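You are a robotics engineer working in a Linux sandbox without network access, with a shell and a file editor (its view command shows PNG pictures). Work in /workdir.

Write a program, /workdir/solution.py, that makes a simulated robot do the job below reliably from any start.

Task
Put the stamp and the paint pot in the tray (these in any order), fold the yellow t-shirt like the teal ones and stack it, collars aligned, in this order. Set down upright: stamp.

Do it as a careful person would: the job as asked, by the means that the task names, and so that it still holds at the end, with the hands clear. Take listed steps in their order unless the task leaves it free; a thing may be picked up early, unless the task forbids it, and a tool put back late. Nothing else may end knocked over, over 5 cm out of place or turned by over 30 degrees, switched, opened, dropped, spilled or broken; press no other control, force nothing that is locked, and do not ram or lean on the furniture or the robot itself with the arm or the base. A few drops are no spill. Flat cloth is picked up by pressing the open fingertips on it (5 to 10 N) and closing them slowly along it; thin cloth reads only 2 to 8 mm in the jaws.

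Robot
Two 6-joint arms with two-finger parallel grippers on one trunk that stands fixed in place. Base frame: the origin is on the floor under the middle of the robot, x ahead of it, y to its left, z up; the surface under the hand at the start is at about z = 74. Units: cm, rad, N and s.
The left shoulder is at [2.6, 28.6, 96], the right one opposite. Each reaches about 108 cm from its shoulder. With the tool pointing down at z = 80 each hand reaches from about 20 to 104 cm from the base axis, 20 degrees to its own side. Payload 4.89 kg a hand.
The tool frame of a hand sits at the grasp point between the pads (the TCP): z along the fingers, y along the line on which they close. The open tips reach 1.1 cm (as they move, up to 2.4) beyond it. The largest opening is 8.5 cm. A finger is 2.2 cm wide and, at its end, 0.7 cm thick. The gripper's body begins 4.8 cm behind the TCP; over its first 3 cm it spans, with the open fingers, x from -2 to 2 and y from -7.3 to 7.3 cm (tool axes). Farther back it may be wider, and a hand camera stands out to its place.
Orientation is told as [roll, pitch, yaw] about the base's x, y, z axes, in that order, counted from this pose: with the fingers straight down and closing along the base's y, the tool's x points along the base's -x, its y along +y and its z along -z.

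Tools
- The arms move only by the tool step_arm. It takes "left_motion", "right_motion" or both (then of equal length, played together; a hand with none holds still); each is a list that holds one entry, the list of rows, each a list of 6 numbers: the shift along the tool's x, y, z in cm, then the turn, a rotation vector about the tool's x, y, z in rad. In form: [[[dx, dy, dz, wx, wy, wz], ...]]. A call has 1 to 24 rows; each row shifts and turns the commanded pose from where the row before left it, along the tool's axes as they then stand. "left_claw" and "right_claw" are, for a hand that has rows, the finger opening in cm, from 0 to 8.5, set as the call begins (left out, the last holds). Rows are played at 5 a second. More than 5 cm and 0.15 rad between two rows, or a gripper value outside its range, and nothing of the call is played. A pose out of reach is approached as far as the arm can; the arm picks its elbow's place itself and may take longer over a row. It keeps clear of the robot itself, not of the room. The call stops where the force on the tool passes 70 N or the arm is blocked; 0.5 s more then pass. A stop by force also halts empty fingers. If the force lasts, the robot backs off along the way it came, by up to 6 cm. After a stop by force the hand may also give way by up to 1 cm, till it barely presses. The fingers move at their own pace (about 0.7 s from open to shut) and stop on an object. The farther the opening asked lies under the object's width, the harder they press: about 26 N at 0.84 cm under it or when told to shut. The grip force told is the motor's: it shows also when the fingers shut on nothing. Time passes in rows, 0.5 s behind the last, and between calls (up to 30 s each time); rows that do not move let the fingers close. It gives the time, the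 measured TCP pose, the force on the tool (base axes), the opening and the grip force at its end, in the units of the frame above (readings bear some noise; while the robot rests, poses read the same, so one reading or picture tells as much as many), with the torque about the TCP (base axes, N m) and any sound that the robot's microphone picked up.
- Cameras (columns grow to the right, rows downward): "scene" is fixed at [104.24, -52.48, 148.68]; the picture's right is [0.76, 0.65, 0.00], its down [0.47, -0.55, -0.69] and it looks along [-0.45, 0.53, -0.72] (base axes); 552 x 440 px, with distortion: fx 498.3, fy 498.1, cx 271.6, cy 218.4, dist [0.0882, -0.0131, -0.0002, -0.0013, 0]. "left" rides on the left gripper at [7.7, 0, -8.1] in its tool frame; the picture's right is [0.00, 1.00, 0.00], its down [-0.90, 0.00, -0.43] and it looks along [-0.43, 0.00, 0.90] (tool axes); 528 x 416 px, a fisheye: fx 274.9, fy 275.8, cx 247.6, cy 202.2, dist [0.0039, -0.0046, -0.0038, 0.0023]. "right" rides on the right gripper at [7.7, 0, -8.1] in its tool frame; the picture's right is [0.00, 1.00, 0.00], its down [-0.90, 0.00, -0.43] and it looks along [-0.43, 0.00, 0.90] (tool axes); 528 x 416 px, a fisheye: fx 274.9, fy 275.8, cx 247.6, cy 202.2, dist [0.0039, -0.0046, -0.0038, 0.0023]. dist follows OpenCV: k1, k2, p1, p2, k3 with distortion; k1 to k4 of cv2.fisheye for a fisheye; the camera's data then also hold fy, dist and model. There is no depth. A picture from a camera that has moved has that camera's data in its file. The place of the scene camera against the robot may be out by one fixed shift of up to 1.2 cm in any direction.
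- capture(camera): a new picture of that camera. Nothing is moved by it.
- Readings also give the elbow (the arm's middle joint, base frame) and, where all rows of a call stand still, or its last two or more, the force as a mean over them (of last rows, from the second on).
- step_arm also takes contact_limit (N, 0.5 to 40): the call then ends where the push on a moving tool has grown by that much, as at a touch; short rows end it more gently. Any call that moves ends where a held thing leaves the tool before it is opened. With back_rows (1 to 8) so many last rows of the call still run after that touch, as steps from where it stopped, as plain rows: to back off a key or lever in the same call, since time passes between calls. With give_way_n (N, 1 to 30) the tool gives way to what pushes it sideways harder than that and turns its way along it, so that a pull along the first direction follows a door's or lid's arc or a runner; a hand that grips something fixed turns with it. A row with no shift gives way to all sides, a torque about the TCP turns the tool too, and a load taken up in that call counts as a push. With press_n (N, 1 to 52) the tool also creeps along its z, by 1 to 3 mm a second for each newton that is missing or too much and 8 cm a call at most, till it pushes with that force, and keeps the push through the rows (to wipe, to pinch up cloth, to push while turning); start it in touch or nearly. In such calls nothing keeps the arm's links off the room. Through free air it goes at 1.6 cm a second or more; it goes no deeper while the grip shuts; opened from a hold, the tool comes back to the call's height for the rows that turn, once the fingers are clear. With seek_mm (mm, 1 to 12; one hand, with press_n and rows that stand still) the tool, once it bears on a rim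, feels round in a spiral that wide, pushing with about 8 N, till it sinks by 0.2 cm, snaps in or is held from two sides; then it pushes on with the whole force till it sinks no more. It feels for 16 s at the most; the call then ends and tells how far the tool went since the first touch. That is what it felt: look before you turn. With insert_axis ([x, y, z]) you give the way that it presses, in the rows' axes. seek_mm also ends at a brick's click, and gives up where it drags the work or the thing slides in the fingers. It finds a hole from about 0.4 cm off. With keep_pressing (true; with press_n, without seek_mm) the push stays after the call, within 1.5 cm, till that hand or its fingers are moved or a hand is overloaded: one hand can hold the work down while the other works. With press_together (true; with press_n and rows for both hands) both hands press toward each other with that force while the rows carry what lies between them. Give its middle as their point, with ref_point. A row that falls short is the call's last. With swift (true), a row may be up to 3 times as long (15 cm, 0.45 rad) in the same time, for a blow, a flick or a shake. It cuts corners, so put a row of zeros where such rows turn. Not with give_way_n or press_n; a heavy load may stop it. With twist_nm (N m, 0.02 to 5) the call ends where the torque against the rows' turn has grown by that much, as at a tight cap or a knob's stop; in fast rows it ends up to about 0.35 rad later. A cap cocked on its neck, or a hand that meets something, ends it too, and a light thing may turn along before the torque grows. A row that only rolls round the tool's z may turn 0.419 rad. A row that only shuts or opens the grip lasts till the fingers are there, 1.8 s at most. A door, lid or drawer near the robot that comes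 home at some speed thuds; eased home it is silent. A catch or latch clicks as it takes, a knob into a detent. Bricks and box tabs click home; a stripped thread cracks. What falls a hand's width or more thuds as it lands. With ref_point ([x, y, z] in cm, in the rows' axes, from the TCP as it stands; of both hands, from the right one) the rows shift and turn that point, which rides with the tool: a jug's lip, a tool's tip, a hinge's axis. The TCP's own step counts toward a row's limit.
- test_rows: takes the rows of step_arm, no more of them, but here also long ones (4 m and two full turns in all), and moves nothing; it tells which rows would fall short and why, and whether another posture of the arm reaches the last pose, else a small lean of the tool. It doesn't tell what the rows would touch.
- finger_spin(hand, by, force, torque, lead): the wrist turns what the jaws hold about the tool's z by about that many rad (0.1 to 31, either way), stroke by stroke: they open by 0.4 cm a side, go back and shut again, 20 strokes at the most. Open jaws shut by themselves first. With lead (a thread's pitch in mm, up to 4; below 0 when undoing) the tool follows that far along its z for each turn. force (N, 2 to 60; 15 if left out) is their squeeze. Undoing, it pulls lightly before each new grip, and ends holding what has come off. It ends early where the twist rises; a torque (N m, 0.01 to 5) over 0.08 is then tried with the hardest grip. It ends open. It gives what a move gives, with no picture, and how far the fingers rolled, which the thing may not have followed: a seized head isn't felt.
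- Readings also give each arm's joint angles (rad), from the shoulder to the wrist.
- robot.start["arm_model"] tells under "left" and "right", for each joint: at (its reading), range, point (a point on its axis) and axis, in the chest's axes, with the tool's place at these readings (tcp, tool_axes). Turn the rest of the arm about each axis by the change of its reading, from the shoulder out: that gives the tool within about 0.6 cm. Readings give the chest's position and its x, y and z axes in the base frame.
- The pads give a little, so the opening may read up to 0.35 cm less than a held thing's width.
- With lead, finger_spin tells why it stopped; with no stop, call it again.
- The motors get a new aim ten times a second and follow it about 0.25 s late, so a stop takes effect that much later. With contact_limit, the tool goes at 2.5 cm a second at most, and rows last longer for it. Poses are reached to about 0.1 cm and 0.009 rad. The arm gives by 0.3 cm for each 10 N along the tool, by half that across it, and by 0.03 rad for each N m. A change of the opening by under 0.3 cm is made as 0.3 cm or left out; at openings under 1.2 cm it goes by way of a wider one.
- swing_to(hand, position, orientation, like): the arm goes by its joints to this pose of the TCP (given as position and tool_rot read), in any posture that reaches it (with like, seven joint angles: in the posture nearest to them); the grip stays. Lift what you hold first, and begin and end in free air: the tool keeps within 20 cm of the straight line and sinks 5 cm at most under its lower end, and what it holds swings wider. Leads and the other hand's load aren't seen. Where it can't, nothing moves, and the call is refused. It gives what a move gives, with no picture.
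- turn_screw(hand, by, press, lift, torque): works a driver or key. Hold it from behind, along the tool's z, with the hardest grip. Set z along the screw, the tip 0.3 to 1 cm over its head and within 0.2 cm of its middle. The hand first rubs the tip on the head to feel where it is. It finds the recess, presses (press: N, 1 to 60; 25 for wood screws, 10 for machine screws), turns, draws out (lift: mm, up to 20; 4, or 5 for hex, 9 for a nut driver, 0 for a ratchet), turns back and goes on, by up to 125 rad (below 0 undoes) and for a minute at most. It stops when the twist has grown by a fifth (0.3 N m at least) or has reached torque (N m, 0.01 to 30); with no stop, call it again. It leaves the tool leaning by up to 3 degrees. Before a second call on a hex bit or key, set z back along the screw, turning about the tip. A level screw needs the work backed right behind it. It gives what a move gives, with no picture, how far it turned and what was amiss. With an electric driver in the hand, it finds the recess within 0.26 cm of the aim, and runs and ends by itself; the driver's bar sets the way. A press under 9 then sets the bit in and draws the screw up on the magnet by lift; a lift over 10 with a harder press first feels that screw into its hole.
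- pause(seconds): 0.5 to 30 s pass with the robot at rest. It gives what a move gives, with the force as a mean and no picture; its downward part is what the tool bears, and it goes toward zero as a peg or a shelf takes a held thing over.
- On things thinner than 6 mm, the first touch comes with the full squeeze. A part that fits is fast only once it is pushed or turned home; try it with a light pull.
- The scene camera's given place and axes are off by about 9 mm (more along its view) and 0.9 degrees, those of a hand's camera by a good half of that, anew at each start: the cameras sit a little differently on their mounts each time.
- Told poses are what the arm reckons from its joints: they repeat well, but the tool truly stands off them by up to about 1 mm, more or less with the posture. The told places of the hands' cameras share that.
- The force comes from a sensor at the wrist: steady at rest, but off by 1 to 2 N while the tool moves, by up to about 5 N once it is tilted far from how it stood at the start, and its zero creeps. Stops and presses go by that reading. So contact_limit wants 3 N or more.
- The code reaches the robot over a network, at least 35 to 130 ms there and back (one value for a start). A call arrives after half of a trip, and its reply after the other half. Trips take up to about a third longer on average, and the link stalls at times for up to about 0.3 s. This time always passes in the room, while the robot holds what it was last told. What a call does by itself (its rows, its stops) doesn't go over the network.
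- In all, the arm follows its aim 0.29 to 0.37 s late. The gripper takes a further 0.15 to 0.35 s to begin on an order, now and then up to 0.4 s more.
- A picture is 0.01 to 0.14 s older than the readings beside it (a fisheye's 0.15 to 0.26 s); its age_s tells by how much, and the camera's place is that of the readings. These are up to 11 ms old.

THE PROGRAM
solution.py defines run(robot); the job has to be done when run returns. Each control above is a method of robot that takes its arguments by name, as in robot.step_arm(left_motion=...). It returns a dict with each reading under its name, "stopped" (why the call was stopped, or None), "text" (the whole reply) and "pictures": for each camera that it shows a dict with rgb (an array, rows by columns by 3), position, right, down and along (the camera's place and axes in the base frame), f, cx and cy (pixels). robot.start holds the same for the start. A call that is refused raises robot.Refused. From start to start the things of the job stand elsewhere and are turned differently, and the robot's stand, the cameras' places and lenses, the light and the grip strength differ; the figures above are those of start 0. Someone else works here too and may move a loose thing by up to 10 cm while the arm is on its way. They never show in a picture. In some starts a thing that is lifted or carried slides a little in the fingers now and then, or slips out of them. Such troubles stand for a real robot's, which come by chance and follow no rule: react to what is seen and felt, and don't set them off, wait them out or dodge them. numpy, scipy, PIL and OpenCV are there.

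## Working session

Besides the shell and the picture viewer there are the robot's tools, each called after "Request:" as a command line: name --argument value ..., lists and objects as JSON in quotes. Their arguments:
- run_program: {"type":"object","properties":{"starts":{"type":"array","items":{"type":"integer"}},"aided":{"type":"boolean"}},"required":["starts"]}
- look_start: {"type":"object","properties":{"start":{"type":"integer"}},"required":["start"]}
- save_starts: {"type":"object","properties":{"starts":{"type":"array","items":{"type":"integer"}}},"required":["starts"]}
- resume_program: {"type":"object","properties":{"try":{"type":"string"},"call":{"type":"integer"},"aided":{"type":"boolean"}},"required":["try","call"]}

Start 0 reads:
t: 0.0
left_position: [60.37, 14.08, 108.5]
left_tool_rot: [0.0, 0.002, 0.0]
left_ft_force: [0.0, 0.0, 0.0]
left_wrist_torque: [0.0, 0.0, 0.0]
left_finger_gap: 8.52
left_grip_force: 0.1
left_joint angles: [0.253, 0.255, 0.0, 1.428, 1.682, 1.571, 0.255]
left_elbow: [16.19, 38.6, 137.1]
right_position: [65.94, -34.54, 109.91]
right_tool_rot: [0.0, 0.0, 0.0]
right_ft_force: [0.0, 0.0, 0.0]
right_wrist_torque: [0.0, 0.0, 0.0]
right_finger_gap: 8.52
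right_grip_force: 0.0
right_joint angles: [-0.099, 0.232, 0.0, 1.421, 1.653, 1.571, -0.099]
right_elbow: [15.81, -42.3, 137.4]
chest position: [-0.0, 0.01, 95.99]
chest axes: [[1.0, 0.0, 0.0], [0.0, 1.0, 0.0], [0.0, 0.0, 1.0]]
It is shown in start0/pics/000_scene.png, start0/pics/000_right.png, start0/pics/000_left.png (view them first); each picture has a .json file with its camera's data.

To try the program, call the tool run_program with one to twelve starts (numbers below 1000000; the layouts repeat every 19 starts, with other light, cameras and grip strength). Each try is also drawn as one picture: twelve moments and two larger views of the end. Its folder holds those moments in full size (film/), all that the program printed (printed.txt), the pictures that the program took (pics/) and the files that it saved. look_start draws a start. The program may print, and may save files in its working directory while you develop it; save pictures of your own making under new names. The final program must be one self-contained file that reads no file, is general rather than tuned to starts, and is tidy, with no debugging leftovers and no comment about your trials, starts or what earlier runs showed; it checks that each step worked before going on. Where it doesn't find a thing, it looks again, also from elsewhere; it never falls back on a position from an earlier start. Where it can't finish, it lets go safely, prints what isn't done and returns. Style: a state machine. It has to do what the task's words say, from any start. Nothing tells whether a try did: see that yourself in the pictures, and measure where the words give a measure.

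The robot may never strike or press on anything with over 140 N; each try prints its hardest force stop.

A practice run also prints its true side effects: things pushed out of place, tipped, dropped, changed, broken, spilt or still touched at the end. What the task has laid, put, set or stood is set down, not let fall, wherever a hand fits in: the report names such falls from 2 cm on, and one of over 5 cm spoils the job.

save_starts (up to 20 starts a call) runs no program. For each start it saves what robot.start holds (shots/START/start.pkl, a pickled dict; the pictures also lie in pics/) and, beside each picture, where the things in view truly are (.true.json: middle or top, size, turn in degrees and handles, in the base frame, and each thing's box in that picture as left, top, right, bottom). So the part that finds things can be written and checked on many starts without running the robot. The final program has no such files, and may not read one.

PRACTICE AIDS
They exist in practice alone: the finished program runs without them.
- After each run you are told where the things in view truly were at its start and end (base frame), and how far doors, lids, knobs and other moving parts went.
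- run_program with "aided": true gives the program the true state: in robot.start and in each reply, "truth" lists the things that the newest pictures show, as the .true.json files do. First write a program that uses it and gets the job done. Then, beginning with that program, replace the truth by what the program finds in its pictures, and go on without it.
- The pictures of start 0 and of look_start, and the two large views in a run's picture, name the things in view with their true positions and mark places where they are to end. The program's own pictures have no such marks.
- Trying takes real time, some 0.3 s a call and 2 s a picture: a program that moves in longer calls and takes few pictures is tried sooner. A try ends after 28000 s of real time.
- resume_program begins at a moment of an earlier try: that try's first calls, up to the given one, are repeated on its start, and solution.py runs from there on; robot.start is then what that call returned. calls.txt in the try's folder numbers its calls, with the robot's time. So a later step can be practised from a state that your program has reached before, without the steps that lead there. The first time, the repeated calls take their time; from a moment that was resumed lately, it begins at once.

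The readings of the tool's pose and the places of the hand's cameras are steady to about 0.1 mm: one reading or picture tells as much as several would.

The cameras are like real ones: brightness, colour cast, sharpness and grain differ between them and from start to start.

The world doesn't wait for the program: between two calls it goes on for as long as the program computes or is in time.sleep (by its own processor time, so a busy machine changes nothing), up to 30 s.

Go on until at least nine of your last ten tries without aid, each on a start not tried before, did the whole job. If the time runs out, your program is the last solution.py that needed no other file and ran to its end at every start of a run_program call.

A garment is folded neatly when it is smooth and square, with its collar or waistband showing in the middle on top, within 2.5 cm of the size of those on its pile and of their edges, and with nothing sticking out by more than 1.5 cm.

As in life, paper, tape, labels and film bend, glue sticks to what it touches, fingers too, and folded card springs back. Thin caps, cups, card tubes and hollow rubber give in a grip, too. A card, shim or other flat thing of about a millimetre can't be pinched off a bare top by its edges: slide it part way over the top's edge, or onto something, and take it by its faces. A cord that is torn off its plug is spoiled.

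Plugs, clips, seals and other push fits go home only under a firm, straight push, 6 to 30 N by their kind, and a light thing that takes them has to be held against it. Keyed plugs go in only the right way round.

```bash
cd /workdir; ls -laR . | head -50; cat start0/pics/*.json; nproc; python3 --version; pip list 2>/dev/null
```

```text
.:
total 16
drwxr-xr-x  4 agent agent 4096 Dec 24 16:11 .
drwxr-xr-x 22 root  root  4096 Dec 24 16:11 ..
drwxr-xr-x  2 agent agent 4096 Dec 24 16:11 pics
drwxr-xr-x  3 agent agent 4096 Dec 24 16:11 start0

./pics:
total 8
drwxr-xr-x 2 agent agent 4096 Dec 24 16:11 .
drwxr-xr-x 4 agent agent 4096 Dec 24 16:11 ..

./start0:
total 12
drwxr-xr-x 3 agent agent 4096 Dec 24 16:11 .
drwxr-xr-x 4 agent agent 4096 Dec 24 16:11 ..
drwxr-xr-x 2 agent agent 4096 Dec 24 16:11 pics

./start0/pics:
total 876
drwxr-xr-x 2 agent agent   4096 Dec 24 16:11 .
drwxr-xr-x 3 agent agent   4096 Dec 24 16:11 ..
-rw-r--r-- 1 agent agent    272 Jan  1  1970 000_left.json
-rw-r--r-- 1 agent agent 289531 Jan  1  1970 000_left.png
-rw-r--r-- 1 agent agent    272 Jan  1  1970 000_right.json
-rw-r--r-- 1 agent agent 249740 Jan  1  1970 000_right.png
-rw-r--r-- 1 agent agent    276 Jan  1  1970 000_scene.json
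-rw-r--r-- 1 agent agent 332119 Jan  1  1970 000_scene.png
{"position": [52.65, 14.06, 116.74], "right": [-0.0005, 1.0, -0.0008], "down": [0.9036, 0.0007, 0.4283], "along": [0.4283, -0.0005, -0.9036], "f": 274.9, "cx": 247.6, "cy": 202.2, "fy": 275.8, "dist": [0.0039, -0.0046, -0.0038, 0.0023], "model": "fisheye", "age_s": 0.234}{"position": [58.24, -34.65, 118.07], "right": [0.0003, 1.0, -0.0012], "down": [0.9032, 0.0003, 0.4292], "along": [0.4292, -0.0012, -0.9032], "f": 274.9, "cx": 247.6, "cy": 202.2, "fy": 275.8, "dist": [0.0039, -0.0046, -0.0038, 0.0023], "model": "fisheye", "age_s": 0.225}{"position": [104.24, -52.48, 148.68], "right": [0.7637, 0.6455, 0.0], "down": [0.4667, -0.5521, -0.6909], "along": [-0.446, 0.5277, -0.7229], "f": 498.3, "cx": 271.6, "cy": 218.4, "fy": 498.1, "dist": [0.0882, -0.0131, -0.0002, -0.0013, 0], "model": "radial", "age_s": 0.113}2
Python 3.13.15
```

View /workdir/start0/pics/000_scene.png

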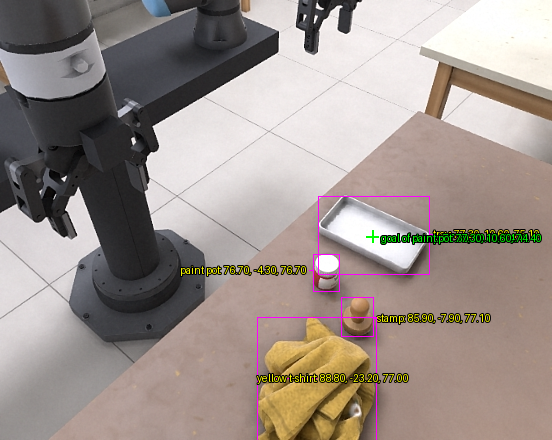

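View /workdir/start0/pics/000_right.png

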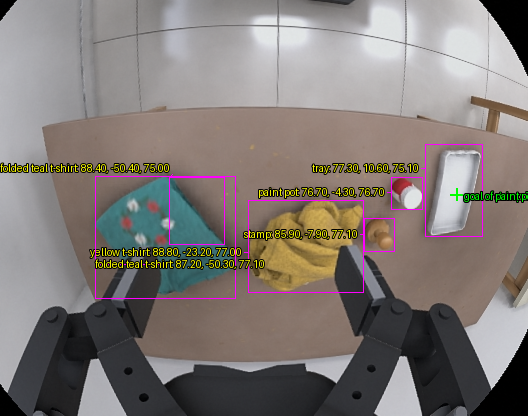

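View /workdir/start0/pics/000_left.png

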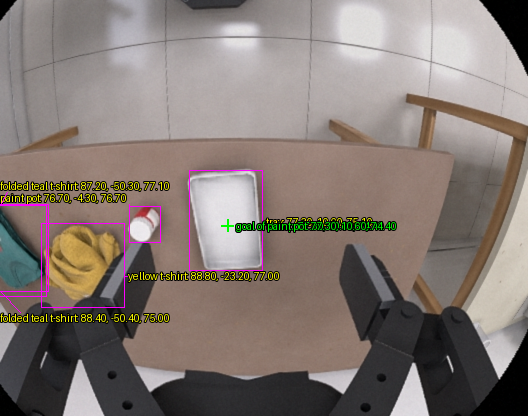

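Request:
save_starts --starts '[0,1,2,3,4,5,6,7,8,9,10,11,12,13,14,15,16,17,18]'

```text
shots/0: start.pkl, pics/000_scene.true.json, pics/000_right.true.json, pics/000_left.true.json
shots/1: start.pkl, pics/000_scene.true.json, pics/000_right.true.json, pics/000_left.true.json
shots/2: start.pkl, pics/000_scene.true.json, pics/000_right.true.json, pics/000_left.true.json
shots/3: start.pkl, pics/000_scene.true.json, pics/000_right.true.json, pics/000_left.true.json
shots/4: start.pkl, pics/000_scene.true.json, pics/000_right.true.json, pics/000_left.true.json
shots/5: start.pkl, pics/000_scene.true.json, pics/000_right.true.json, pics/000_left.true.json
shots/6: start.pkl, pics/000_scene.true.json, pics/000_right.true.json, pics/000_left.true.json
shots/7: start.pkl, pics/000_scene.true.json, pics/000_right.true.json, pics/000_left.true.json
shots/8: start.pkl, pics/000_scene.true.json, pics/000_right.true.json, pics/000_left.true.json
shots/9: start.pkl, pics/000_scene.true.json, pics/000_right.true.json, pics/000_left.true.json
shots/10: start.pkl, pics/000_scene.true.json, pics/000_right.true.json, pics/000_left.true.json
shots/11: start.pkl, pics/000_scene.true.json, pics/000_right.true.json, pics/000_left.true.json
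shots/12: start.pkl, pics/000_scene.true.json, pics/000_right.true.json, pics/000_left.true.json
shots/13: start.pkl, pics/000_scene.true.json, pics/000_right.true.json, pics/000_left.true.json
shots/14: start.pkl, pics/000_scene.true.json, pics/000_right.true.json, pics/000_left.true.json
shots/15: start.pkl, pics/000_scene.true.json, pics/000_right.true.json, pics/000_left.true.json
shots/16: start.pkl, pics/000_scene.true.json, pics/000_right.true.json, pics/000_left.true.json
shots/17: start.pkl, pics/000_scene.true.json, pics/000_right.true.json, pics/000_left.true.json
shots/18: start.pkl, pics/000_scene.true.json, pics/000_right.true.json, pics/000_left.true.json
```

```bash
cd /workdir; ls shots/0 shots/0/pics; cat shots/0/pics/*.true.json; python3 -c "
import pickle
d=pickle.load(open('shots/0/start.pkl','rb'))
for k,v in d.items():
    if k=='pictures':
        for c,p in v.items(): print(c,{a:(b if a!='rgb' else b.shape) for a,b in p.items()})
    else: print(k,v)
"; python3 -c "
import numpy,scipy,cv2,PIL
print(numpy.__version__,scipy.__version__,cv2.__version__,PIL.__version__)"; python3 -c "help('modules')" 2>/dev/null | head -100; which gcc g++ cc clang; free -g
```

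```text
shots/0:
pics
start.pkl

shots/0/pics:
000_left.json
000_left.png
000_left.true.json
000_right.json
000_right.png
000_right.true.json
000_scene.json
000_scene.png
000_scene.true.json
{"time_s": 0.0, "things": [{"name": "stamp", "centre": [85.9, -7.9, 77.1], "size": [5.2, 5.2, 6.3], "yaw": 109.0, "tilt": 0, "foot_top_z": [74.0, 80.3]}, {"name": "tray", "top": [77.3, 10.6, 74.4], "size": [10.0, 18.0], "yaw": -85.0}, {"name": "paint pot", "centre": [76.7, -4.3, 76.7], "size": [4.4, 4.4, 5.5], "yaw": 123.0, "tilt": 0, "foot_top_z": [74.0, 79.5], "box": [129, 206, 160, 242]}, {"name": "yellow t-shirt", "centre": [88.8, -23.2, 77.0], "corners": [[89.1, -13.2, 74.9], [79.7, -13.5, 75.5], [87.6, -33.8, 75.3], [100.1, -27.1, 74.6]], "top_z": 82.8, "own_corners": [[81.1, -21.0, 74.2], [87.6, -26.1, 74.5], [87.4, -31.8, 74.1], [83.5, -14.2, 74.1]], "lies_open": 0.18, "neck": [98.7, -25.9, 74.9], "box": [41, 223, 124, 307]}, {"name": "tray", "centre": [77.3, 10.6, 75.1], "size": [11.0, 19.0, 2.2], "yaw": -85.0, "tilt": 0, "foot_top_z": [74.0, 76.2], "box": [189, 170, 262, 270]}, {"name": "folded teal t-shirt", "centre": [87.2, -50.3, 77.1], "size": [21.5, 24.4, 2.1], "yaw": -60.0, "tilt": 0, "foot_top_z": [76.1, 78.1], "box": [-31, 205, 46, 296]}, {"name": "folded teal t-shirt", "centre": [88.4, -50.4, 75.0], "size": [21.5, 24.4, 2.1], "yaw": -62.0, "tilt": 0, "foot_top_z": [73.8, 76.2], "box": [-8, 204, 48, 291]}]}{"time_s": 0.0, "things": [{"name": "stamp", "centre": [85.9, -7.9, 77.1], "size": [5.2, 5.2, 6.3], "yaw": 109.0, "tilt": 0, "foot_top_z": [74.0, 80.3], "box": [364, 218, 394, 251]}, {"name": "tray", "top": [77.3, 10.6, 74.4], "size": [10.0, 18.0], "yaw": -85.0}, {"name": "paint pot", "centre": [76.7, -4.3, 76.7], "size": [4.4, 4.4, 5.5], "yaw": 123.0, "tilt": 0,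 "foot_top_z": [74.0, 79.5], "box": [391, 177, 422, 209]}, {"name": "yellow t-shirt", "centre": [88.8, -23.2, 77.0], "corners": [[89.1, -13.2, 74.9], [79.7, -13.5, 75.5], [87.6, -33.8, 75.3], [100.1, -27.1, 74.6]], "top_z": 82.8, "own_corners": [[81.1, -21.0, 74.2], [87.6, -26.1, 74.5], [87.4, -31.8, 74.1], [83.5, -14.2, 74.1]], "lies_open": 0.18, "neck": [98.7, -25.9, 74.9], "box": [248, 200, 363, 292]}, {"name": "tray", "centre": [77.3, 10.6, 75.1], "size": [11.0, 19.0, 2.2], "yaw": -85.0, "tilt": 0, "foot_top_z": [74.0, 76.2], "box": [425, 144, 482, 236]}, {"name": "folded teal t-shirt", "centre": [87.2, -50.3, 77.1], "size": [21.5, 24.4, 2.1], "yaw": -60.0, "tilt": 0, "foot_top_z": [76.1, 78.1], "box": [95, 176, 235, 298]}, {"name": "folded teal t-shirt", "centre": [88.4, -50.4, 75.0], "size": [21.5, 24.4, 2.1], "yaw": -62.0, "tilt": 0, "foot_top_z": [73.8, 76.2], "box": [169, 177, 224, 244]}]}{"time_s": 0.0, "things": [{"name": "stamp", "centre": [85.9, -7.9, 77.1], "size": [5.2, 5.2, 6.3], "yaw": 109.0, "tilt": 0, "foot_top_z": [74.0, 80.3], "box": [341, 297, 373, 336]}, {"name": "tray", "top": [77.3, 10.6, 74.4], "size": [10.0, 18.0], "yaw": -85.0}, {"name": "paint pot", "centre": [76.7, -4.3, 76.7], "size": [4.4, 4.4, 5.5], "yaw": 123.0, "tilt": 0, "foot_top_z": [74.0, 79.5], "box": [313, 254, 339, 291]}, {"name": "yellow t-shirt", "centre": [88.8, -23.2, 77.0], "corners": [[89.1, -13.2, 74.9], [79.7, -13.5, 75.5], [87.6, -33.8, 75.3], [100.1, -27.1, 74.6]], "top_z": 82.8, "own_corners": [[81.1, -21.0, 74.2], [87.6, -26.1, 74.5], [87.4, -31.8, 74.1], [83.5, -14.2, 74.1]], "lies_open": 0.18, "neck": [98.7, -25.9, 74.9], "box": [257, 317, 376, 444]}, {"name": "tray", "centre": [77.3, 10.6, 75.1], "size": [11.0, 19.0, 2.2], "yaw": -85.0, "tilt": 0, "foot_top_z": [74.0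, 76.2], "box": [318, 196, 429, 274]}, {"name": "folded teal t-shirt", "centre": [87.2, -50.3, 77.1], "size": [21.5, 24.4, 2.1], "yaw": -60.0, "tilt": 0, "foot_top_z": [76.1, 78.1]}, {"name": "folded teal t-shirt", "centre": [88.4, -50.4, 75.0], "size": [21.5, 24.4, 2.1], "yaw": -62.0, "tilt": 0, "foot_top_z": [73.8, 76.2]}]}stopped None
text t: 0.0
left_position: [60.37, 14.08, 108.5]
left_tool_rot: [0.0, 0.002, 0.0]
left_ft_force: [0.0, 0.0, 0.0]
left_wrist_torque: [0.0, 0.0, 0.0]
left_finger_gap: 8.52
left_grip_force: 0.1
left_joint angles: [0.253, 0.255, 0.0, 1.428, 1.682, 1.571, 0.255]
left_elbow: [16.19, 38.6, 137.1]
right_position: [65.94, -34.54, 109.91]
right_tool_rot: [0.0, 0.0, 0.0]
right_ft_force: [0.0, 0.0, 0.0]
right_wrist_torque: [0.0, 0.0, 0.0]
right_finger_gap: 8.52
right_grip_force: 0.0
right_joint angles: [-0.099, 0.232, 0.0, 1.421, 1.653, 1.571, -0.099]
right_elbow: [15.81, -42.3, 137.4]
chest position: [-0.0, 0.01, 95.99]
chest axes: [[1.0, 0.0, 0.0], [0.0, 1.0, 0.0], [0.0, 0.0, 1.0]]
t 0.0
left_position [60.37, 14.08, 108.5]
left_tool_rot [0.0, 0.002, 0.0]
left_ft_force [0.0, 0.0, 0.0]
left_wrist_torque [0.0, 0.0, 0.0]
left_finger_gap 8.52
left_grip_force 0.1
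left_joint angles [0.253, 0.255, 0.0, 1.428, 1.682, 1.571, 0.255]
left_elbow [16.19, 38.6, 137.1]
right_position [65.94, -34.54, 109.91]
right_tool_rot [0.0, 0.0, 0.0]
right_ft_force [0.0, 0.0, 0.0]
right_wrist_torque [0.0, 0.0, 0.0]
right_finger_gap 8.52
right_grip_force 0.0
right_joint angles [-0.099, 0.232, 0.0, 1.421, 1.653, 1.571, -0.099]
right_elbow [15.81, -42.3, 137.4]
chest position [-0.0, 0.01, 95.99]
chest axes [[1.0, 0.0, 0.0], [0.0, 1.0, 0.0], [0.0, 0.0, 1.0]]
scene {'position': array([104.24, -52.48, 148.68]), 'right': array([0.7637, 0.6455, 0.    ]), 'down': array([ 0.4667, -0.5521, -0.6909]), 'along': array([-0.446 ,  0.5277, -0.7229]), 'f': 498.3, 'cx': 271.6, 'cy': 218.4, 'fy': 498.1, 'dist': array([ 0.0882, -0.0131, -0.0002, -0.0013,  0.    ]), 'model': 'radial', 'age_s': 0.113, 'rgb': (440, 552, 3)}
right {'position': array([ 58.24, -34.65, 118.07]), 'right': array([ 3.0e-04,  1.0e+00, -1.2e-03]), 'down': array([9.032e-01, 3.000e-04, 4.292e-01]), 'along': array([ 0.4292, -0.0012, -0.9032]), 'f': 274.9, 'cx': 247.6, 'cy': 202.2, 'fy': 275.8, 'dist': array([ 0.0039, -0.0046, -0.0038,  0.0023]), 'model': 'fisheye', 'age_s': 0.225, 'rgb': (416, 528, 3)}
left {'position': array([ 52.65,  14.06, 116.74]), 'right': array([-5.e-04,  1.e+00, -8.e-04]), 'down': array([9.036e-01, 7.000e-04, 4.283e-01]), 'along': array([ 4.283e-01, -5.000e-04, -9.036e-01]), 'f': 274.9, 'cx': 247.6, 'cy': 202.2, 'fy': 275.8, 'dist': array([ 0.0039, -0.0046, -0.0038,  0.0023]), 'model': 'fisheye', 'age_s': 0.234, 'rgb': (416, 528, 3)}
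arm_model {'left': {'at': [0.25325, 0.25482, 0.0, 1.42855, 1.6818, 1.57062, 0.25412], 'range': [[-2.96706, 2.96706], [-1.65806, 1.95477], [0.0, 0.0], [0.03491, 2.86234], [-1.15192, 4.76475], [-2.96706, 2.96706], [-3.05433, 3.05433]], 'point': [[6.0, 42.0, 0.0], [2.54, 28.64, 0.0], [2.54, 28.64, 0.0], [16.19, 38.64, 41.13], [53.9, 28.88, 36.73], [50.72, 16.58, 36.73], [60.39, 14.08, 26.72]], 'axis': [[0.0, 0.0, -1.0], [0.2506, 0.9681, 0.0], [0.0, 0.0, 0.0], [0.2506, 0.9681, 0.0], [-0.2506, -0.9681, 0.0], [0.9681, -0.2506, -0.0014], [0.0014, -0.0002, 1.0]], 'slides': [False, False, False, False, False, False, False], 'tcp': [60.37, 14.08, 12.51], 'tool_axes': [[-1.0, -0.0008, 0.0014], [-0.0008, 1.0, 0.0002], [-0.0014, 0.0002, -1.0]]}, 'right': {'at': [-0.09966, 0.233, 0.0, 1.42035, 1.65335, 1.57097, -0.09948], 'range': [[-2.96706, 2.96706], [-1.65806, 1.95477], [0.0, 0.0], [0.03491, 2.86234], [-1.15192, 4.76475], [-2.96706, 2.96706], [-3.05433, 3.05433]], 'point': [[6.0, -42.0, 0.0], [7.37, -28.27, 0.0], [7.37, -28.27, 0.0], [15.83, -42.28, 41.35], [54.71, -46.16, 38.12], [55.97, -33.53, 38.12], [65.92, -34.52, 28.12]], 'axis': [[0.0, 0.0, 1.0], [0.0994, 0.995, 0.0], [0.0, 0.0, 0.0], [0.0994, 0.995, 0.0], [-0.0994, -0.995, 0.0], [-0.995, 0.0994, 0.0001], [-0.0001, -0.0002, -1.0]], 'slides': [False, False, False, False, False, False, False], 'tcp': [65.92, -34.52, 13.91], 'tool_axes': [[-1.0, 0.0001, 0.0001], [0.0001, 1.0, -0.0002], [-0.0001, -0.0002, -1.0]]}}
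2.3.5 1.16.1 4.12.0 12.3.0

Please wait a moment while I gather a list of all available modules...

OpenGL              _stat               fcntl               readline
PIL                 _statistics         filecmp             reprlib
__future__          _string             fileinput           resource
__hello__           _strptime           fnmatch             rlcompleter
__phello__          _struct             fractions           robot_link
_abc                _suggestions        fsspec              runpy
_aix_support        _symtable           ftplib              sched
_android_support    _sysconfig          functools           scipy
_apple_support      _sysconfigdata__linux_x86_64-linux-gnu gc                  secrets
_ast                _testbuffer         genericpath         select
_asyncio            _testcapi           getopt              selectors
_bisect             _testclinic         getpass             shelve
_blake2             _testclinic_limited gettext             shlex
_bz2                _testexternalinspection glfw                shutil
_codecs             _testimportmultiple glob                signal
_codecs_cn          _testinternalcapi   graphlib            site
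_codecs_hk          _testlimitedcapi    grp                 smtplib
_codecs_iso2022     _testmultiphase     gzip                socket
_codecs_jp          _testsinglephase    hashlib             socketserver
_codecs_kr          _thread             heapq               sqlite3
_codecs_tw          _threading_local    hmac                sre_compile
_collections        _tokenize           html                sre_constants
_collections_abc    _tracemalloc        http                sre_parse
_colorize           _typing             idlelib             ssl
_compat_pickle      _uuid               imaplib             stat
_compression        _warnings           importlib           statistics
_contextvars        _weakref            importlib_resources string
_csv                _weakrefset         inspect             stringprep
_ctypes             _xxtestfuzz         io                  struct
_ctypes_test        _zoneinfo           ipaddress           subprocess
_curses             abc                 itertools           symtable
_curses_panel       absl                json                sys
_datetime           antigravity         keyword             sysconfig
_dbm                argparse            linecache           syslog
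_decimal            array               locale              tabnanny
_elementtree        ast                 logging             tarfile
_functools          asyncio             lzma                tempfile
_gdbm               atexit              mailbox             termios
_hashlib            base64              marshal             test
_heapq              bdb                 math                textwrap
_imp                binascii            mimetypes           this
_interpchannels     bisect              mmap                threading
_interpqueues       builtins            modulefinder        time
_interpreters       bz2                 mujoco              timeit
_io                 cProfile            multiprocessing     tkinter
_ios_support        calendar            netrc               token
_json               cmath               ntpath              tokenize
_locale             cmd                 nturl2path          tomllib
_lsprof             code                numbers             trace
_lzma               codecs              numpy               traceback
_markupbase         codeop              opcode              tracemalloc
_md5                collections         operator            tty
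_multibytecodec     colorsys            optparse            turtle
_multiprocessing    compileall          os                  turtledemo
_opcode             concurrent          pathlib             types
_opcode_metadata    configparser        pdb                 typing
_operator           contextlib          pickle              typing_extensions
_osx_support        contextvars         pickletools         unicodedata
_pickle             copy                pkgutil             unittest
_posixshmem         copyreg             platform            urllib
_posixsubprocess    csv                 plistlib            uuid
_py_abc             ctypes              poplib              venv
_pydatetime         curses              posix               warnings
_pydecimal          cv2                 posixpath           wave
_pyio               dataclasses         pprint              weakref
_pylong             datetime            profile             webbrowser
_pyrepl             dbm                 pstats              wsgiref
_queue              decimal             pty                 xml
_random             difflib             pwd                 xmlrpc
_sha1               dis                 py_compile          xxlimited
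_sha2               doctest             pyclbr              xxlimited_35
_sha3               email               pydoc               xxsubtype
_signal             encodings           pydoc_data          zipapp
_sitebuiltins       ensurepip           pyexpat             zipfile
_socket             enum                queue               zipimport
_sqlite3            errno               quopri              zipp
_sre                etils               random              zlib
_ssl                faulthandler        re                  zoneinfo

Enter any module name to get more help.  Or, type "modules spam" to search
for modules whose name or summary contain the string "spam".

               total        used        free      shared  buff/cache   available
Mem:               3           0           3           0           0           3
Swap:              0           0           0which: no gcc in (/usr/local/sbin:/usr/local/bin:/usr/sbin:/usr/bin:/sbin:/bin)
which: no g++ in (/usr/local/sbin:/usr/local/bin:/usr/sbin:/usr/bin:/sbin:/bin)
which: no cc in (/usr/local/sbin:/usr/local/bin:/usr/sbin:/usr/bin:/sbin:/bin)
which: no clang in (/usr/local/sbin:/usr/local/bin:/usr/sbin:/usr/bin:/sbin:/bin)
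```

```bash
cd /workdir; mkdir -p viz dev; cat > dev/montage.py <<'E'
import pickle,cv2,numpy as np,sys
def mont(starts,out):
    rows=[]
    for s in starts:
        d=pickle.load(open(f'shots/{s}/start.pkl','rb'))
        ims=[cv2.resize(d['pictures'][c]['rgb'],(528,416)) for c in ('scene','right','left')]
        im=np.hstack(ims)[:,:,::-1].copy()
        cv2.putText(im,str(s),(10,30),0,1,(0,0,255),2)
        rows.append(im)
    cv2.imwrite(out,np.vstack(rows))
for i in range(0,19,4):
    mont(range(i,min(19,i+4)),f'viz/m{i//4}.png')
E
python3 dev/montage.py; python3 - <<'E'
import json,pickle
for s in range(19):
    d=pickle.load(open(f'/workdir/shots/{s}/start.pkl','rb'))
    th={}
    for c in ('scene','right','left'):
        for t in json.load(open(f'/workdir/shots/{s}/pics/000_{c}.true.json'))['things']:
            t.pop('box',None)
            th[json.dumps(t)]=1
    print('==',s,d['left_position'],d['right_position'],d['chest position'],d['pictures']['scene']['position'])
    for t in sorted(th): 
        t=json.loads(t); print('   ',*[f'{v}' if k=='name' else f'{k}={v}'.replace(' ','') for k,v in t.items() if k not in('tilt','corners','own_corners')])
E
```

```text
== 0 [60.37, 14.08, 108.5] [65.94, -34.54, 109.91] [-0.0, 0.01, 95.99] [104.24 -52.48 148.68]
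    folded teal t-shirt centre=[87.2,-50.3,77.1] size=[21.5,24.4,2.1] yaw=-60.0 foot_top_z=[76.1,78.1]
    folded teal t-shirt centre=[88.4,-50.4,75.0] size=[21.5,24.4,2.1] yaw=-62.0 foot_top_z=[73.8,76.2]
    paint pot centre=[76.7,-4.3,76.7] size=[4.4,4.4,5.5] yaw=123.0 foot_top_z=[74.0,79.5]
    stamp centre=[85.9,-7.9,77.1] size=[5.2,5.2,6.3] yaw=109.0 foot_top_z=[74.0,80.3]
    tray centre=[77.3,10.6,75.1] size=[11.0,19.0,2.2] yaw=-85.0 foot_top_z=[74.0,76.2]
    tray top=[77.3,10.6,74.4] size=[10.0,18.0] yaw=-85.0
    yellow t-shirt centre=[88.8,-23.2,77.0] top_z=82.8 lies_open=0.18 neck=[98.7,-25.9,74.9]
== 1 [44.3, 43.53, 101.63] [47.28, 3.83, 100.85] [0.0, -0.01, 96.01] [ 71.8  -18.56 158.68]
    paint pot centre=[68.0,41.4,76.7] size=[4.4,4.4,5.5] yaw=71.0 foot_top_z=[74.0,79.5]
    stamp centre=[84.9,32.8,77.1] size=[5.2,5.2,6.3] yaw=99.0 foot_top_z=[74.0,80.3]
    tray top=[76.0,62.0,74.4] size=[10.0,18.0] yaw=-90.0
    yellow t-shirt centre=[82.8,15.7,77.0] top_z=82.8 lies_open=0.18 neck=[92.8,17.4,74.9]
== 2 [52.28, 20.23, 108.34] [51.76, -32.38, 108.38] [0.01, -0.0, 96.0] [ 95.56  83.62 167.17]
    paint pot centre=[80.4,1.3,76.7] size=[4.4,4.4,5.5] yaw=-103.0 foot_top_z=[74.0,79.5]
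    stamp centre=[72.3,-4.1,77.1] size=[5.2,5.2,6.3] yaw=-27.0 foot_top_z=[74.0,80.3]
    tray centre=[76.0,22.0,75.1] size=[11.0,19.0,2.2] yaw=-90.0 foot_top_z=[74.0,76.2]
    tray top=[76.0,22.0,74.4] size=[10.0,18.0] yaw=-90.0
    yellow t-shirt centre=[84.1,-27.5,77.0] top_z=82.8 lies_open=0.18 neck=[94.2,-29.3,74.9]
== 3 [65.45, 35.49, 106.24] [53.85, -15.29, 104.6] [-0.01, -0.01, 96.0] [ 84.61  73.59 150.68]
    folded teal t-shirt centre=[77.5,-34.8,77.1] size=[21.5,24.4,2.1] yaw=-77.0 foot_top_z=[76.1,78.1]
    folded teal t-shirt centre=[78.9,-34.6,75.0] size=[21.5,24.4,2.1] yaw=-79.0 foot_top_z=[73.8,76.2]
    paint pot centre=[82.2,19.0,76.7] size=[4.4,4.4,5.5] yaw=34.0 foot_top_z=[74.0,79.5]
    stamp centre=[71.4,20.8,77.1] size=[5.2,5.2,6.3] yaw=-14.0 foot_top_z=[74.0,80.3]
    tray centre=[76.0,42.0,75.1] size=[11.0,19.0,2.2] yaw=-90.0 foot_top_z=[74.0,76.2]
    tray top=[76.0,42.0,74.4] size=[10.0,18.0] yaw=-90.0
    yellow t-shirt centre=[81.6,-7.6,77.0] top_z=82.8 lies_open=0.18 neck=[91.3,-10.8,74.9]
== 4 [48.18, 44.27, 103.65] [56.06, -1.68, 101.9] [0.0, -0.01, 96.0] [ 90.05  83.55 158.01]
    folded teal t-shirt centre=[86.1,-17.2,77.1] size=[21.5,24.4,2.1] yaw=-70.0 foot_top_z=[76.1,78.1]
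    folded teal t-shirt centre=[87.4,-17.0,75.0] size=[21.5,24.4,2.1] yaw=-73.0 foot_top_z=[73.8,76.2]
    paint pot centre=[85.9,29.3,76.7] size=[4.4,4.4,5.5] yaw=-48.0 foot_top_z=[74.0,79.5]
    stamp centre=[69.2,35.3,77.1] size=[5.2,5.2,6.3] yaw=154.0 foot_top_z=[74.0,80.3]
    tray centre=[76.0,62.0,75.1] size=[11.0,19.0,2.2] yaw=-90.0 foot_top_z=[74.0,76.2]
    tray top=[76.0,62.0,74.4] size=[10.0,18.0] yaw=-90.0
    yellow t-shirt centre=[79.9,18.0,77.0] top_z=82.8 lies_open=0.18 neck=[89.7,15.2,74.9]
== 5 [52.58, 19.47, 107.31] [55.64, -35.84, 101.68] [0.02, -0.01, 95.99] [113.83 -49.57 146.55]
    folded teal t-shirt centre=[75.1,-56.6,77.1] size=[21.5,24.4,2.1] yaw=-82.0 foot_top_z=[76.1,78.1]
    folded teal t-shirt centre=[76.5,-56.6,75.0] size=[21.5,24.4,2.1] yaw=-84.0 foot_top_z=[73.8,76.2]
    paint pot centre=[91.1,1.3,76.7] size=[4.4,4.4,5.5] yaw=-12.0 foot_top_z=[74.0,79.5]
    stamp centre=[82.2,-8.1,77.1] size=[5.2,5.2,6.3] yaw=162.0 foot_top_z=[74.0,80.3]
    tray centre=[76.0,22.0,75.1] size=[11.0,19.0,2.2] yaw=-90.0 foot_top_z=[74.0,76.2]
    tray top=[76.0,22.0,74.4] size=[10.0,18.0] yaw=-90.0
    yellow t-shirt centre=[82.6,-26.3,77.0] top_z=82.8 lies_open=0.18 neck=[92.8,-27.5,74.9]
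== 6 [47.75, 50.81, 110.01] [47.43, -1.23, 110.98] [-0.0, 0.01, 95.98] [100.55  95.9  137.08]
    paint pot centre=[82.7,34.0,76.7] size=[4.4,4.4,5.5] yaw=-6.0 foot_top_z=[74.0,79.5]
    stamp centre=[72.9,44.6,77.1] size=[5.2,5.2,6.3] yaw=-134.0 foot_top_z=[74.0,80.3]
    tray top=[81.0,57.0,74.4] size=[10.0,18.0] yaw=-90.0
    yellow t-shirt centre=[79.2,8.0,77.0] top_z=82.8 lies_open=0.18 neck=[88.2,3.1,74.9]
== 7 [62.55, 23.72, 108.14] [56.29, -37.44, 101.05] [0.0, -0.0, 96.01] [ 80.06  65.46 136.14]
    folded teal t-shirt centre=[73.7,-54.2,77.1] size=[21.5,24.4,2.1] yaw=-93.0 foot_top_z=[76.1,78.1]
    folded teal t-shirt centre=[74.6,-55.3,75.0] size=[21.5,24.4,2.1] yaw=-96.0 foot_top_z=[73.8,76.2]
    paint pot centre=[71.6,10.1,76.7] size=[4.4,4.4,5.5] yaw=-93.0 foot_top_z=[74.0,79.5]
    stamp centre=[85.9,-15.2,77.1] size=[5.2,5.2,6.3] yaw=71.0 foot_top_z=[74.0,80.3]
    tray centre=[76.0,22.0,75.1] size=[11.0,19.0,2.2] yaw=-90.0 foot_top_z=[74.0,76.2]
    tray top=[76.0,22.0,74.4] size=[10.0,18.0] yaw=-90.0
    yellow t-shirt centre=[83.5,-27.4,77.0] top_z=82.8 lies_open=0.18 neck=[93.7,-27.3,74.9]
== 8 [71.99, 34.6, 101.8] [64.57, -21.0, 105.4] [0.01, -0.01, 96.01] [108.33 -77.57 159.97]
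    folded teal t-shirt centre=[81.3,-42.0,77.1] size=[21.5,24.4,2.1] yaw=-80.0 foot_top_z=[76.1,78.1]
    folded teal t-shirt centre=[82.7,-41.9,75.0] size=[21.5,24.4,2.1] yaw=-83.0 foot_top_z=[73.8,76.2]
    paint pot centre=[90.4,11.4,76.7] size=[4.4,4.4,5.5] yaw=-148.0 foot_top_z=[74.0,79.5]
    stamp centre=[81.9,0.5,77.1] size=[5.2,5.2,6.3] yaw=-34.0 foot_top_z=[74.0,80.3]
    tray centre=[76.0,32.0,75.1] size=[11.0,19.0,2.2] yaw=-90.0 foot_top_z=[74.0,76.2]
    tray top=[76.0,32.0,74.4] size=[10.0,18.0] yaw=-90.0
    yellow t-shirt centre=[83.0,-15.1,77.0] top_z=82.8 lies_open=0.17 neck=[93.1,-14.1,74.9]
== 9 [56.56, 19.75, 103.43] [52.42, -19.86, 109.58] [0.02, -0.01, 96.01] [102.96  64.78 143.61]
    paint pot centre=[84.2,-0.5,76.7] size=[4.4,4.4,5.5] yaw=88.0 foot_top_z=[74.0,79.5]
    stamp centre=[69.6,-1.1,77.1] size=[5.2,5.2,6.3] yaw=-84.0 foot_top_z=[74.0,80.3]
    tray centre=[81.0,32.0,75.1] size=[11.0,19.0,2.2] yaw=-90.0 foot_top_z=[74.0,76.2]
    tray top=[81.0,32.0,74.4] size=[10.0,18.0] yaw=-90.0
    yellow t-shirt centre=[90.2,-12.8,77.0] top_z=82.8 lies_open=0.17 neck=[98.6,-18.5,74.9]
== 10 [53.44, 34.89, 107.74] [55.55, -7.59, 110.97] [0.01, 0.01, 96.0] [ 94.4   65.35 156.99]
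    paint pot centre=[72.9,13.6,76.7] size=[4.4,4.4,5.5] yaw=120.0 foot_top_z=[74.0,79.5]
    stamp centre=[69.5,26.8,77.1] size=[5.2,5.2,6.3] yaw=125.0 foot_top_z=[74.0,80.3]
    tray centre=[81.0,42.0,75.1] size=[11.0,19.0,2.2] yaw=-90.0 foot_top_z=[74.0,76.2]
    tray top=[81.0,42.0,74.4] size=[10.0,18.0] yaw=-90.0
    yellow t-shirt centre=[90.2,-7.4,77.0] top_z=82.8 lies_open=0.18 neck=[99.8,-10.8,74.9]
== 11 [54.48, 13.22, 107.83] [62.76, -40.2, 104.62] [0.01, -0.03, 95.98] [122.76  28.95 146.24]
    paint pot centre=[75.9,-8.3,76.7] size=[4.4,4.4,5.5] yaw=167.0 foot_top_z=[74.0,79.5]
    stamp centre=[92.1,-6.8,77.1] size=[5.2,5.2,6.3] yaw=45.0 foot_top_z=[74.0,80.3]
    tray top=[86.0,12.0,74.4] size=[10.0,18.0] yaw=-90.0
    yellow t-shirt centre=[84.3,-36.4,77.0] top_z=82.8 lies_open=0.18 neck=[93.2,-41.4,74.9]
== 12 [61.6, 28.69, 102.68] [70.82, -35.44, 103.85] [0.0, -0.01, 95.99] [101.14 -55.26 154.  ]
    folded teal t-shirt centre=[90.5,-41.4,77.1] size=[21.5,24.4,2.1] yaw=-98.0 foot_top_z=[76.1,78.1]
    folded teal t-shirt centre=[91.4,-43.0,75.0] size=[21.5,24.4,2.1] yaw=-101.0 foot_top_z=[73.8,76.2]
    paint pot centre=[75.5,-3.5,76.7] size=[4.4,4.4,5.5] yaw=86.0 foot_top_z=[74.0,79.5]
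    stamp centre=[67.4,14.4,77.1] size=[5.2,5.2,6.3] yaw=-126.0 foot_top_z=[74.0,80.3]
    tray centre=[83.2,18.1,75.1] size=[11.0,19.0,2.2] yaw=154.0 foot_top_z=[74.0,76.2]
    tray top=[83.2,18.1,74.4] size=[10.0,18.0] yaw=154.0
    yellow t-shirt centre=[84.9,-14.1,77.0] top_z=82.8 lies_open=0.17 neck=[94.6,-17.1,74.9]
== 13 [64.53, 20.36, 101.91] [66.52, -35.81, 105.21] [0.02, -0.0, 96.0] [122.42 -43.1  153.  ]
    folded teal t-shirt centre=[97.1,-43.6,77.1] size=[21.5,24.4,2.1] yaw=-92.0 foot_top_z=[76.1,78.1]
    folded teal t-shirt centre=[98.0,-44.6,75.0] size=[21.5,24.4,2.1] yaw=-95.0 foot_top_z=[73.8,76.2]
    paint pot centre=[76.0,-5.7,76.7] size=[4.4,4.4,5.5] yaw=-142.0 foot_top_z=[74.0,79.5]
    stamp centre=[85.0,9.2,77.1] size=[5.2,5.2,6.3] yaw=-30.0 foot_top_z=[74.0,80.3]
    tray centre=[86.0,32.0,75.1] size=[11.0,19.0,2.2] yaw=-90.0 foot_top_z=[74.0,76.2]
    tray top=[86.0,32.0,74.4] size=[10.0,18.0] yaw=-90.0
    yellow t-shirt centre=[92.5,-16.2,77.0] top_z=82.8 lies_open=0.18 neck=[100.9,-21.9,74.9]
== 14 [69.65, 35.58, 103.51] [70.21, -27.29, 100.24] [-0.02, -0.0, 96.01] [123.49 -15.68 161.16]
    folded teal t-shirt centre=[91.6,-42.9,77.1] size=[21.5,24.4,2.1] yaw=-92.0 foot_top_z=[76.1,78.1]
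    folded teal t-shirt centre=[92.5,-43.9,75.0] size=[21.5,24.4,2.1] yaw=-94.0 foot_top_z=[73.8,76.2]
    paint pot centre=[77.1,13.4,76.7] size=[4.4,4.4,5.5] yaw=-137.0 foot_top_z=[74.0,79.5]
    stamp centre=[90.9,16.0,77.1] size=[5.2,5.2,6.3] yaw=140.0 foot_top_z=[74.0,80.3]
    tray centre=[86.0,37.0,75.1] size=[11.0,19.0,2.2] yaw=-90.0 foot_top_z=[74.0,76.2]
    tray top=[86.0,37.0,74.4] size=[10.0,18.0] yaw=-90.0
    yellow t-shirt centre=[93.1,-10.1,77.0] top_z=82.8 lies_open=0.17 neck=[102.1,-14.9,74.9]
== 15 [49.12, 36.93, 107.46] [53.06, -18.08, 107.56] [-0.01, -0.01, 96.0] [ 75.15 -39.69 157.66]
    paint pot centre=[71.6,18.0,76.7] size=[4.4,4.4,5.5] yaw=-120.0 foot_top_z=[74.0,79.5]
    stamp centre=[69.9,31.3,77.1] size=[5.2,5.2,6.3] yaw=-113.0 foot_top_z=[74.0,80.3]
    tray top=[87.7,22.7,74.4] size=[10.0,18.0] yaw=13.0
    yellow t-shirt centre=[88.7,-6.3,77.0] top_z=82.8 lies_open=0.18 neck=[96.9,-12.3,74.9]
== 16 [53.88, 27.75, 101.55] [53.42, -17.02, 103.51] [0.01, -0.0, 95.98] [ 97.77  64.46 133.73]
    paint pot centre=[85.1,0.6,76.7] size=[4.4,4.4,5.5] yaw=70.0 foot_top_z=[74.0,79.5]
    stamp centre=[78.8,8.8,77.1] size=[5.2,5.2,6.3] yaw=14.0 foot_top_z=[74.0,80.3]
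    tray centre=[79.1,20.8,75.1] size=[11.0,19.0,2.2] yaw=79.0 foot_top_z=[74.0,76.2]
    tray top=[79.1,20.8,74.4] size=[10.0,18.0] yaw=79.0
    yellow t-shirt centre=[85.2,-18.9,77.0] top_z=82.8 lies_open=0.18 neck=[95.1,-21.4,74.9]
== 17 [59.06, 33.12, 103.53] [60.89, -19.58, 104.19] [-0.01, -0.01, 96.01] [ 86.69 -49.3  145.87]
    folded teal t-shirt centre=[79.5,-36.1,77.1] size=[21.5,24.4,2.1] yaw=-94.0 foot_top_z=[76.1,78.1]
    folded teal t-shirt centre=[80.4,-37.3,75.0] size=[21.5,24.4,2.1] yaw=-97.0 foot_top_z=[73.8,76.2]
    paint pot centre=[85.6,12.4,76.7] size=[4.4,4.4,5.5] yaw=37.0 foot_top_z=[74.0,79.5]
    stamp centre=[74.1,12.0,77.1] size=[5.2,5.2,6.3] yaw=46.0 foot_top_z=[74.0,80.3]
    tray centre=[76.0,42.0,75.1] size=[11.0,19.0,2.2] yaw=-90.0 foot_top_z=[74.0,76.2]
    tray top=[76.0,42.0,74.4] size=[10.0,18.0] yaw=-90.0
    yellow t-shirt centre=[80.4,-4.4,77.0] top_z=82.8 lies_open=0.18 neck=[90.2,-7.4,74.9]
== 18 [61.95, 36.37, 103.64] [60.66, -18.78, 109.74] [-0.0, -0.0, 95.98] [102.35  73.87 138.5 ]
    paint pot centre=[81.4,4.4,76.7] size=[4.4,4.4,5.5] yaw=-168.0 foot_top_z=[74.0,79.5]
    stamp centre=[74.7,12.2,77.1] size=[5.2,5.2,6.3] yaw=-119.0 foot_top_z=[74.0,80.3]
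    tray centre=[81.0,37.0,75.1] size=[11.0,19.0,2.2] yaw=-90.0 foot_top_z=[74.0,76.2]
    tray top=[81.0,37.0,74.4] size=[10.0,18.0] yaw=-90.0
    yellow t-shirt centre=[88.3,-12.9,77.0] top_z=82.8 lies_open=0.18 neck=[97.8,-16.7,74.9]
```

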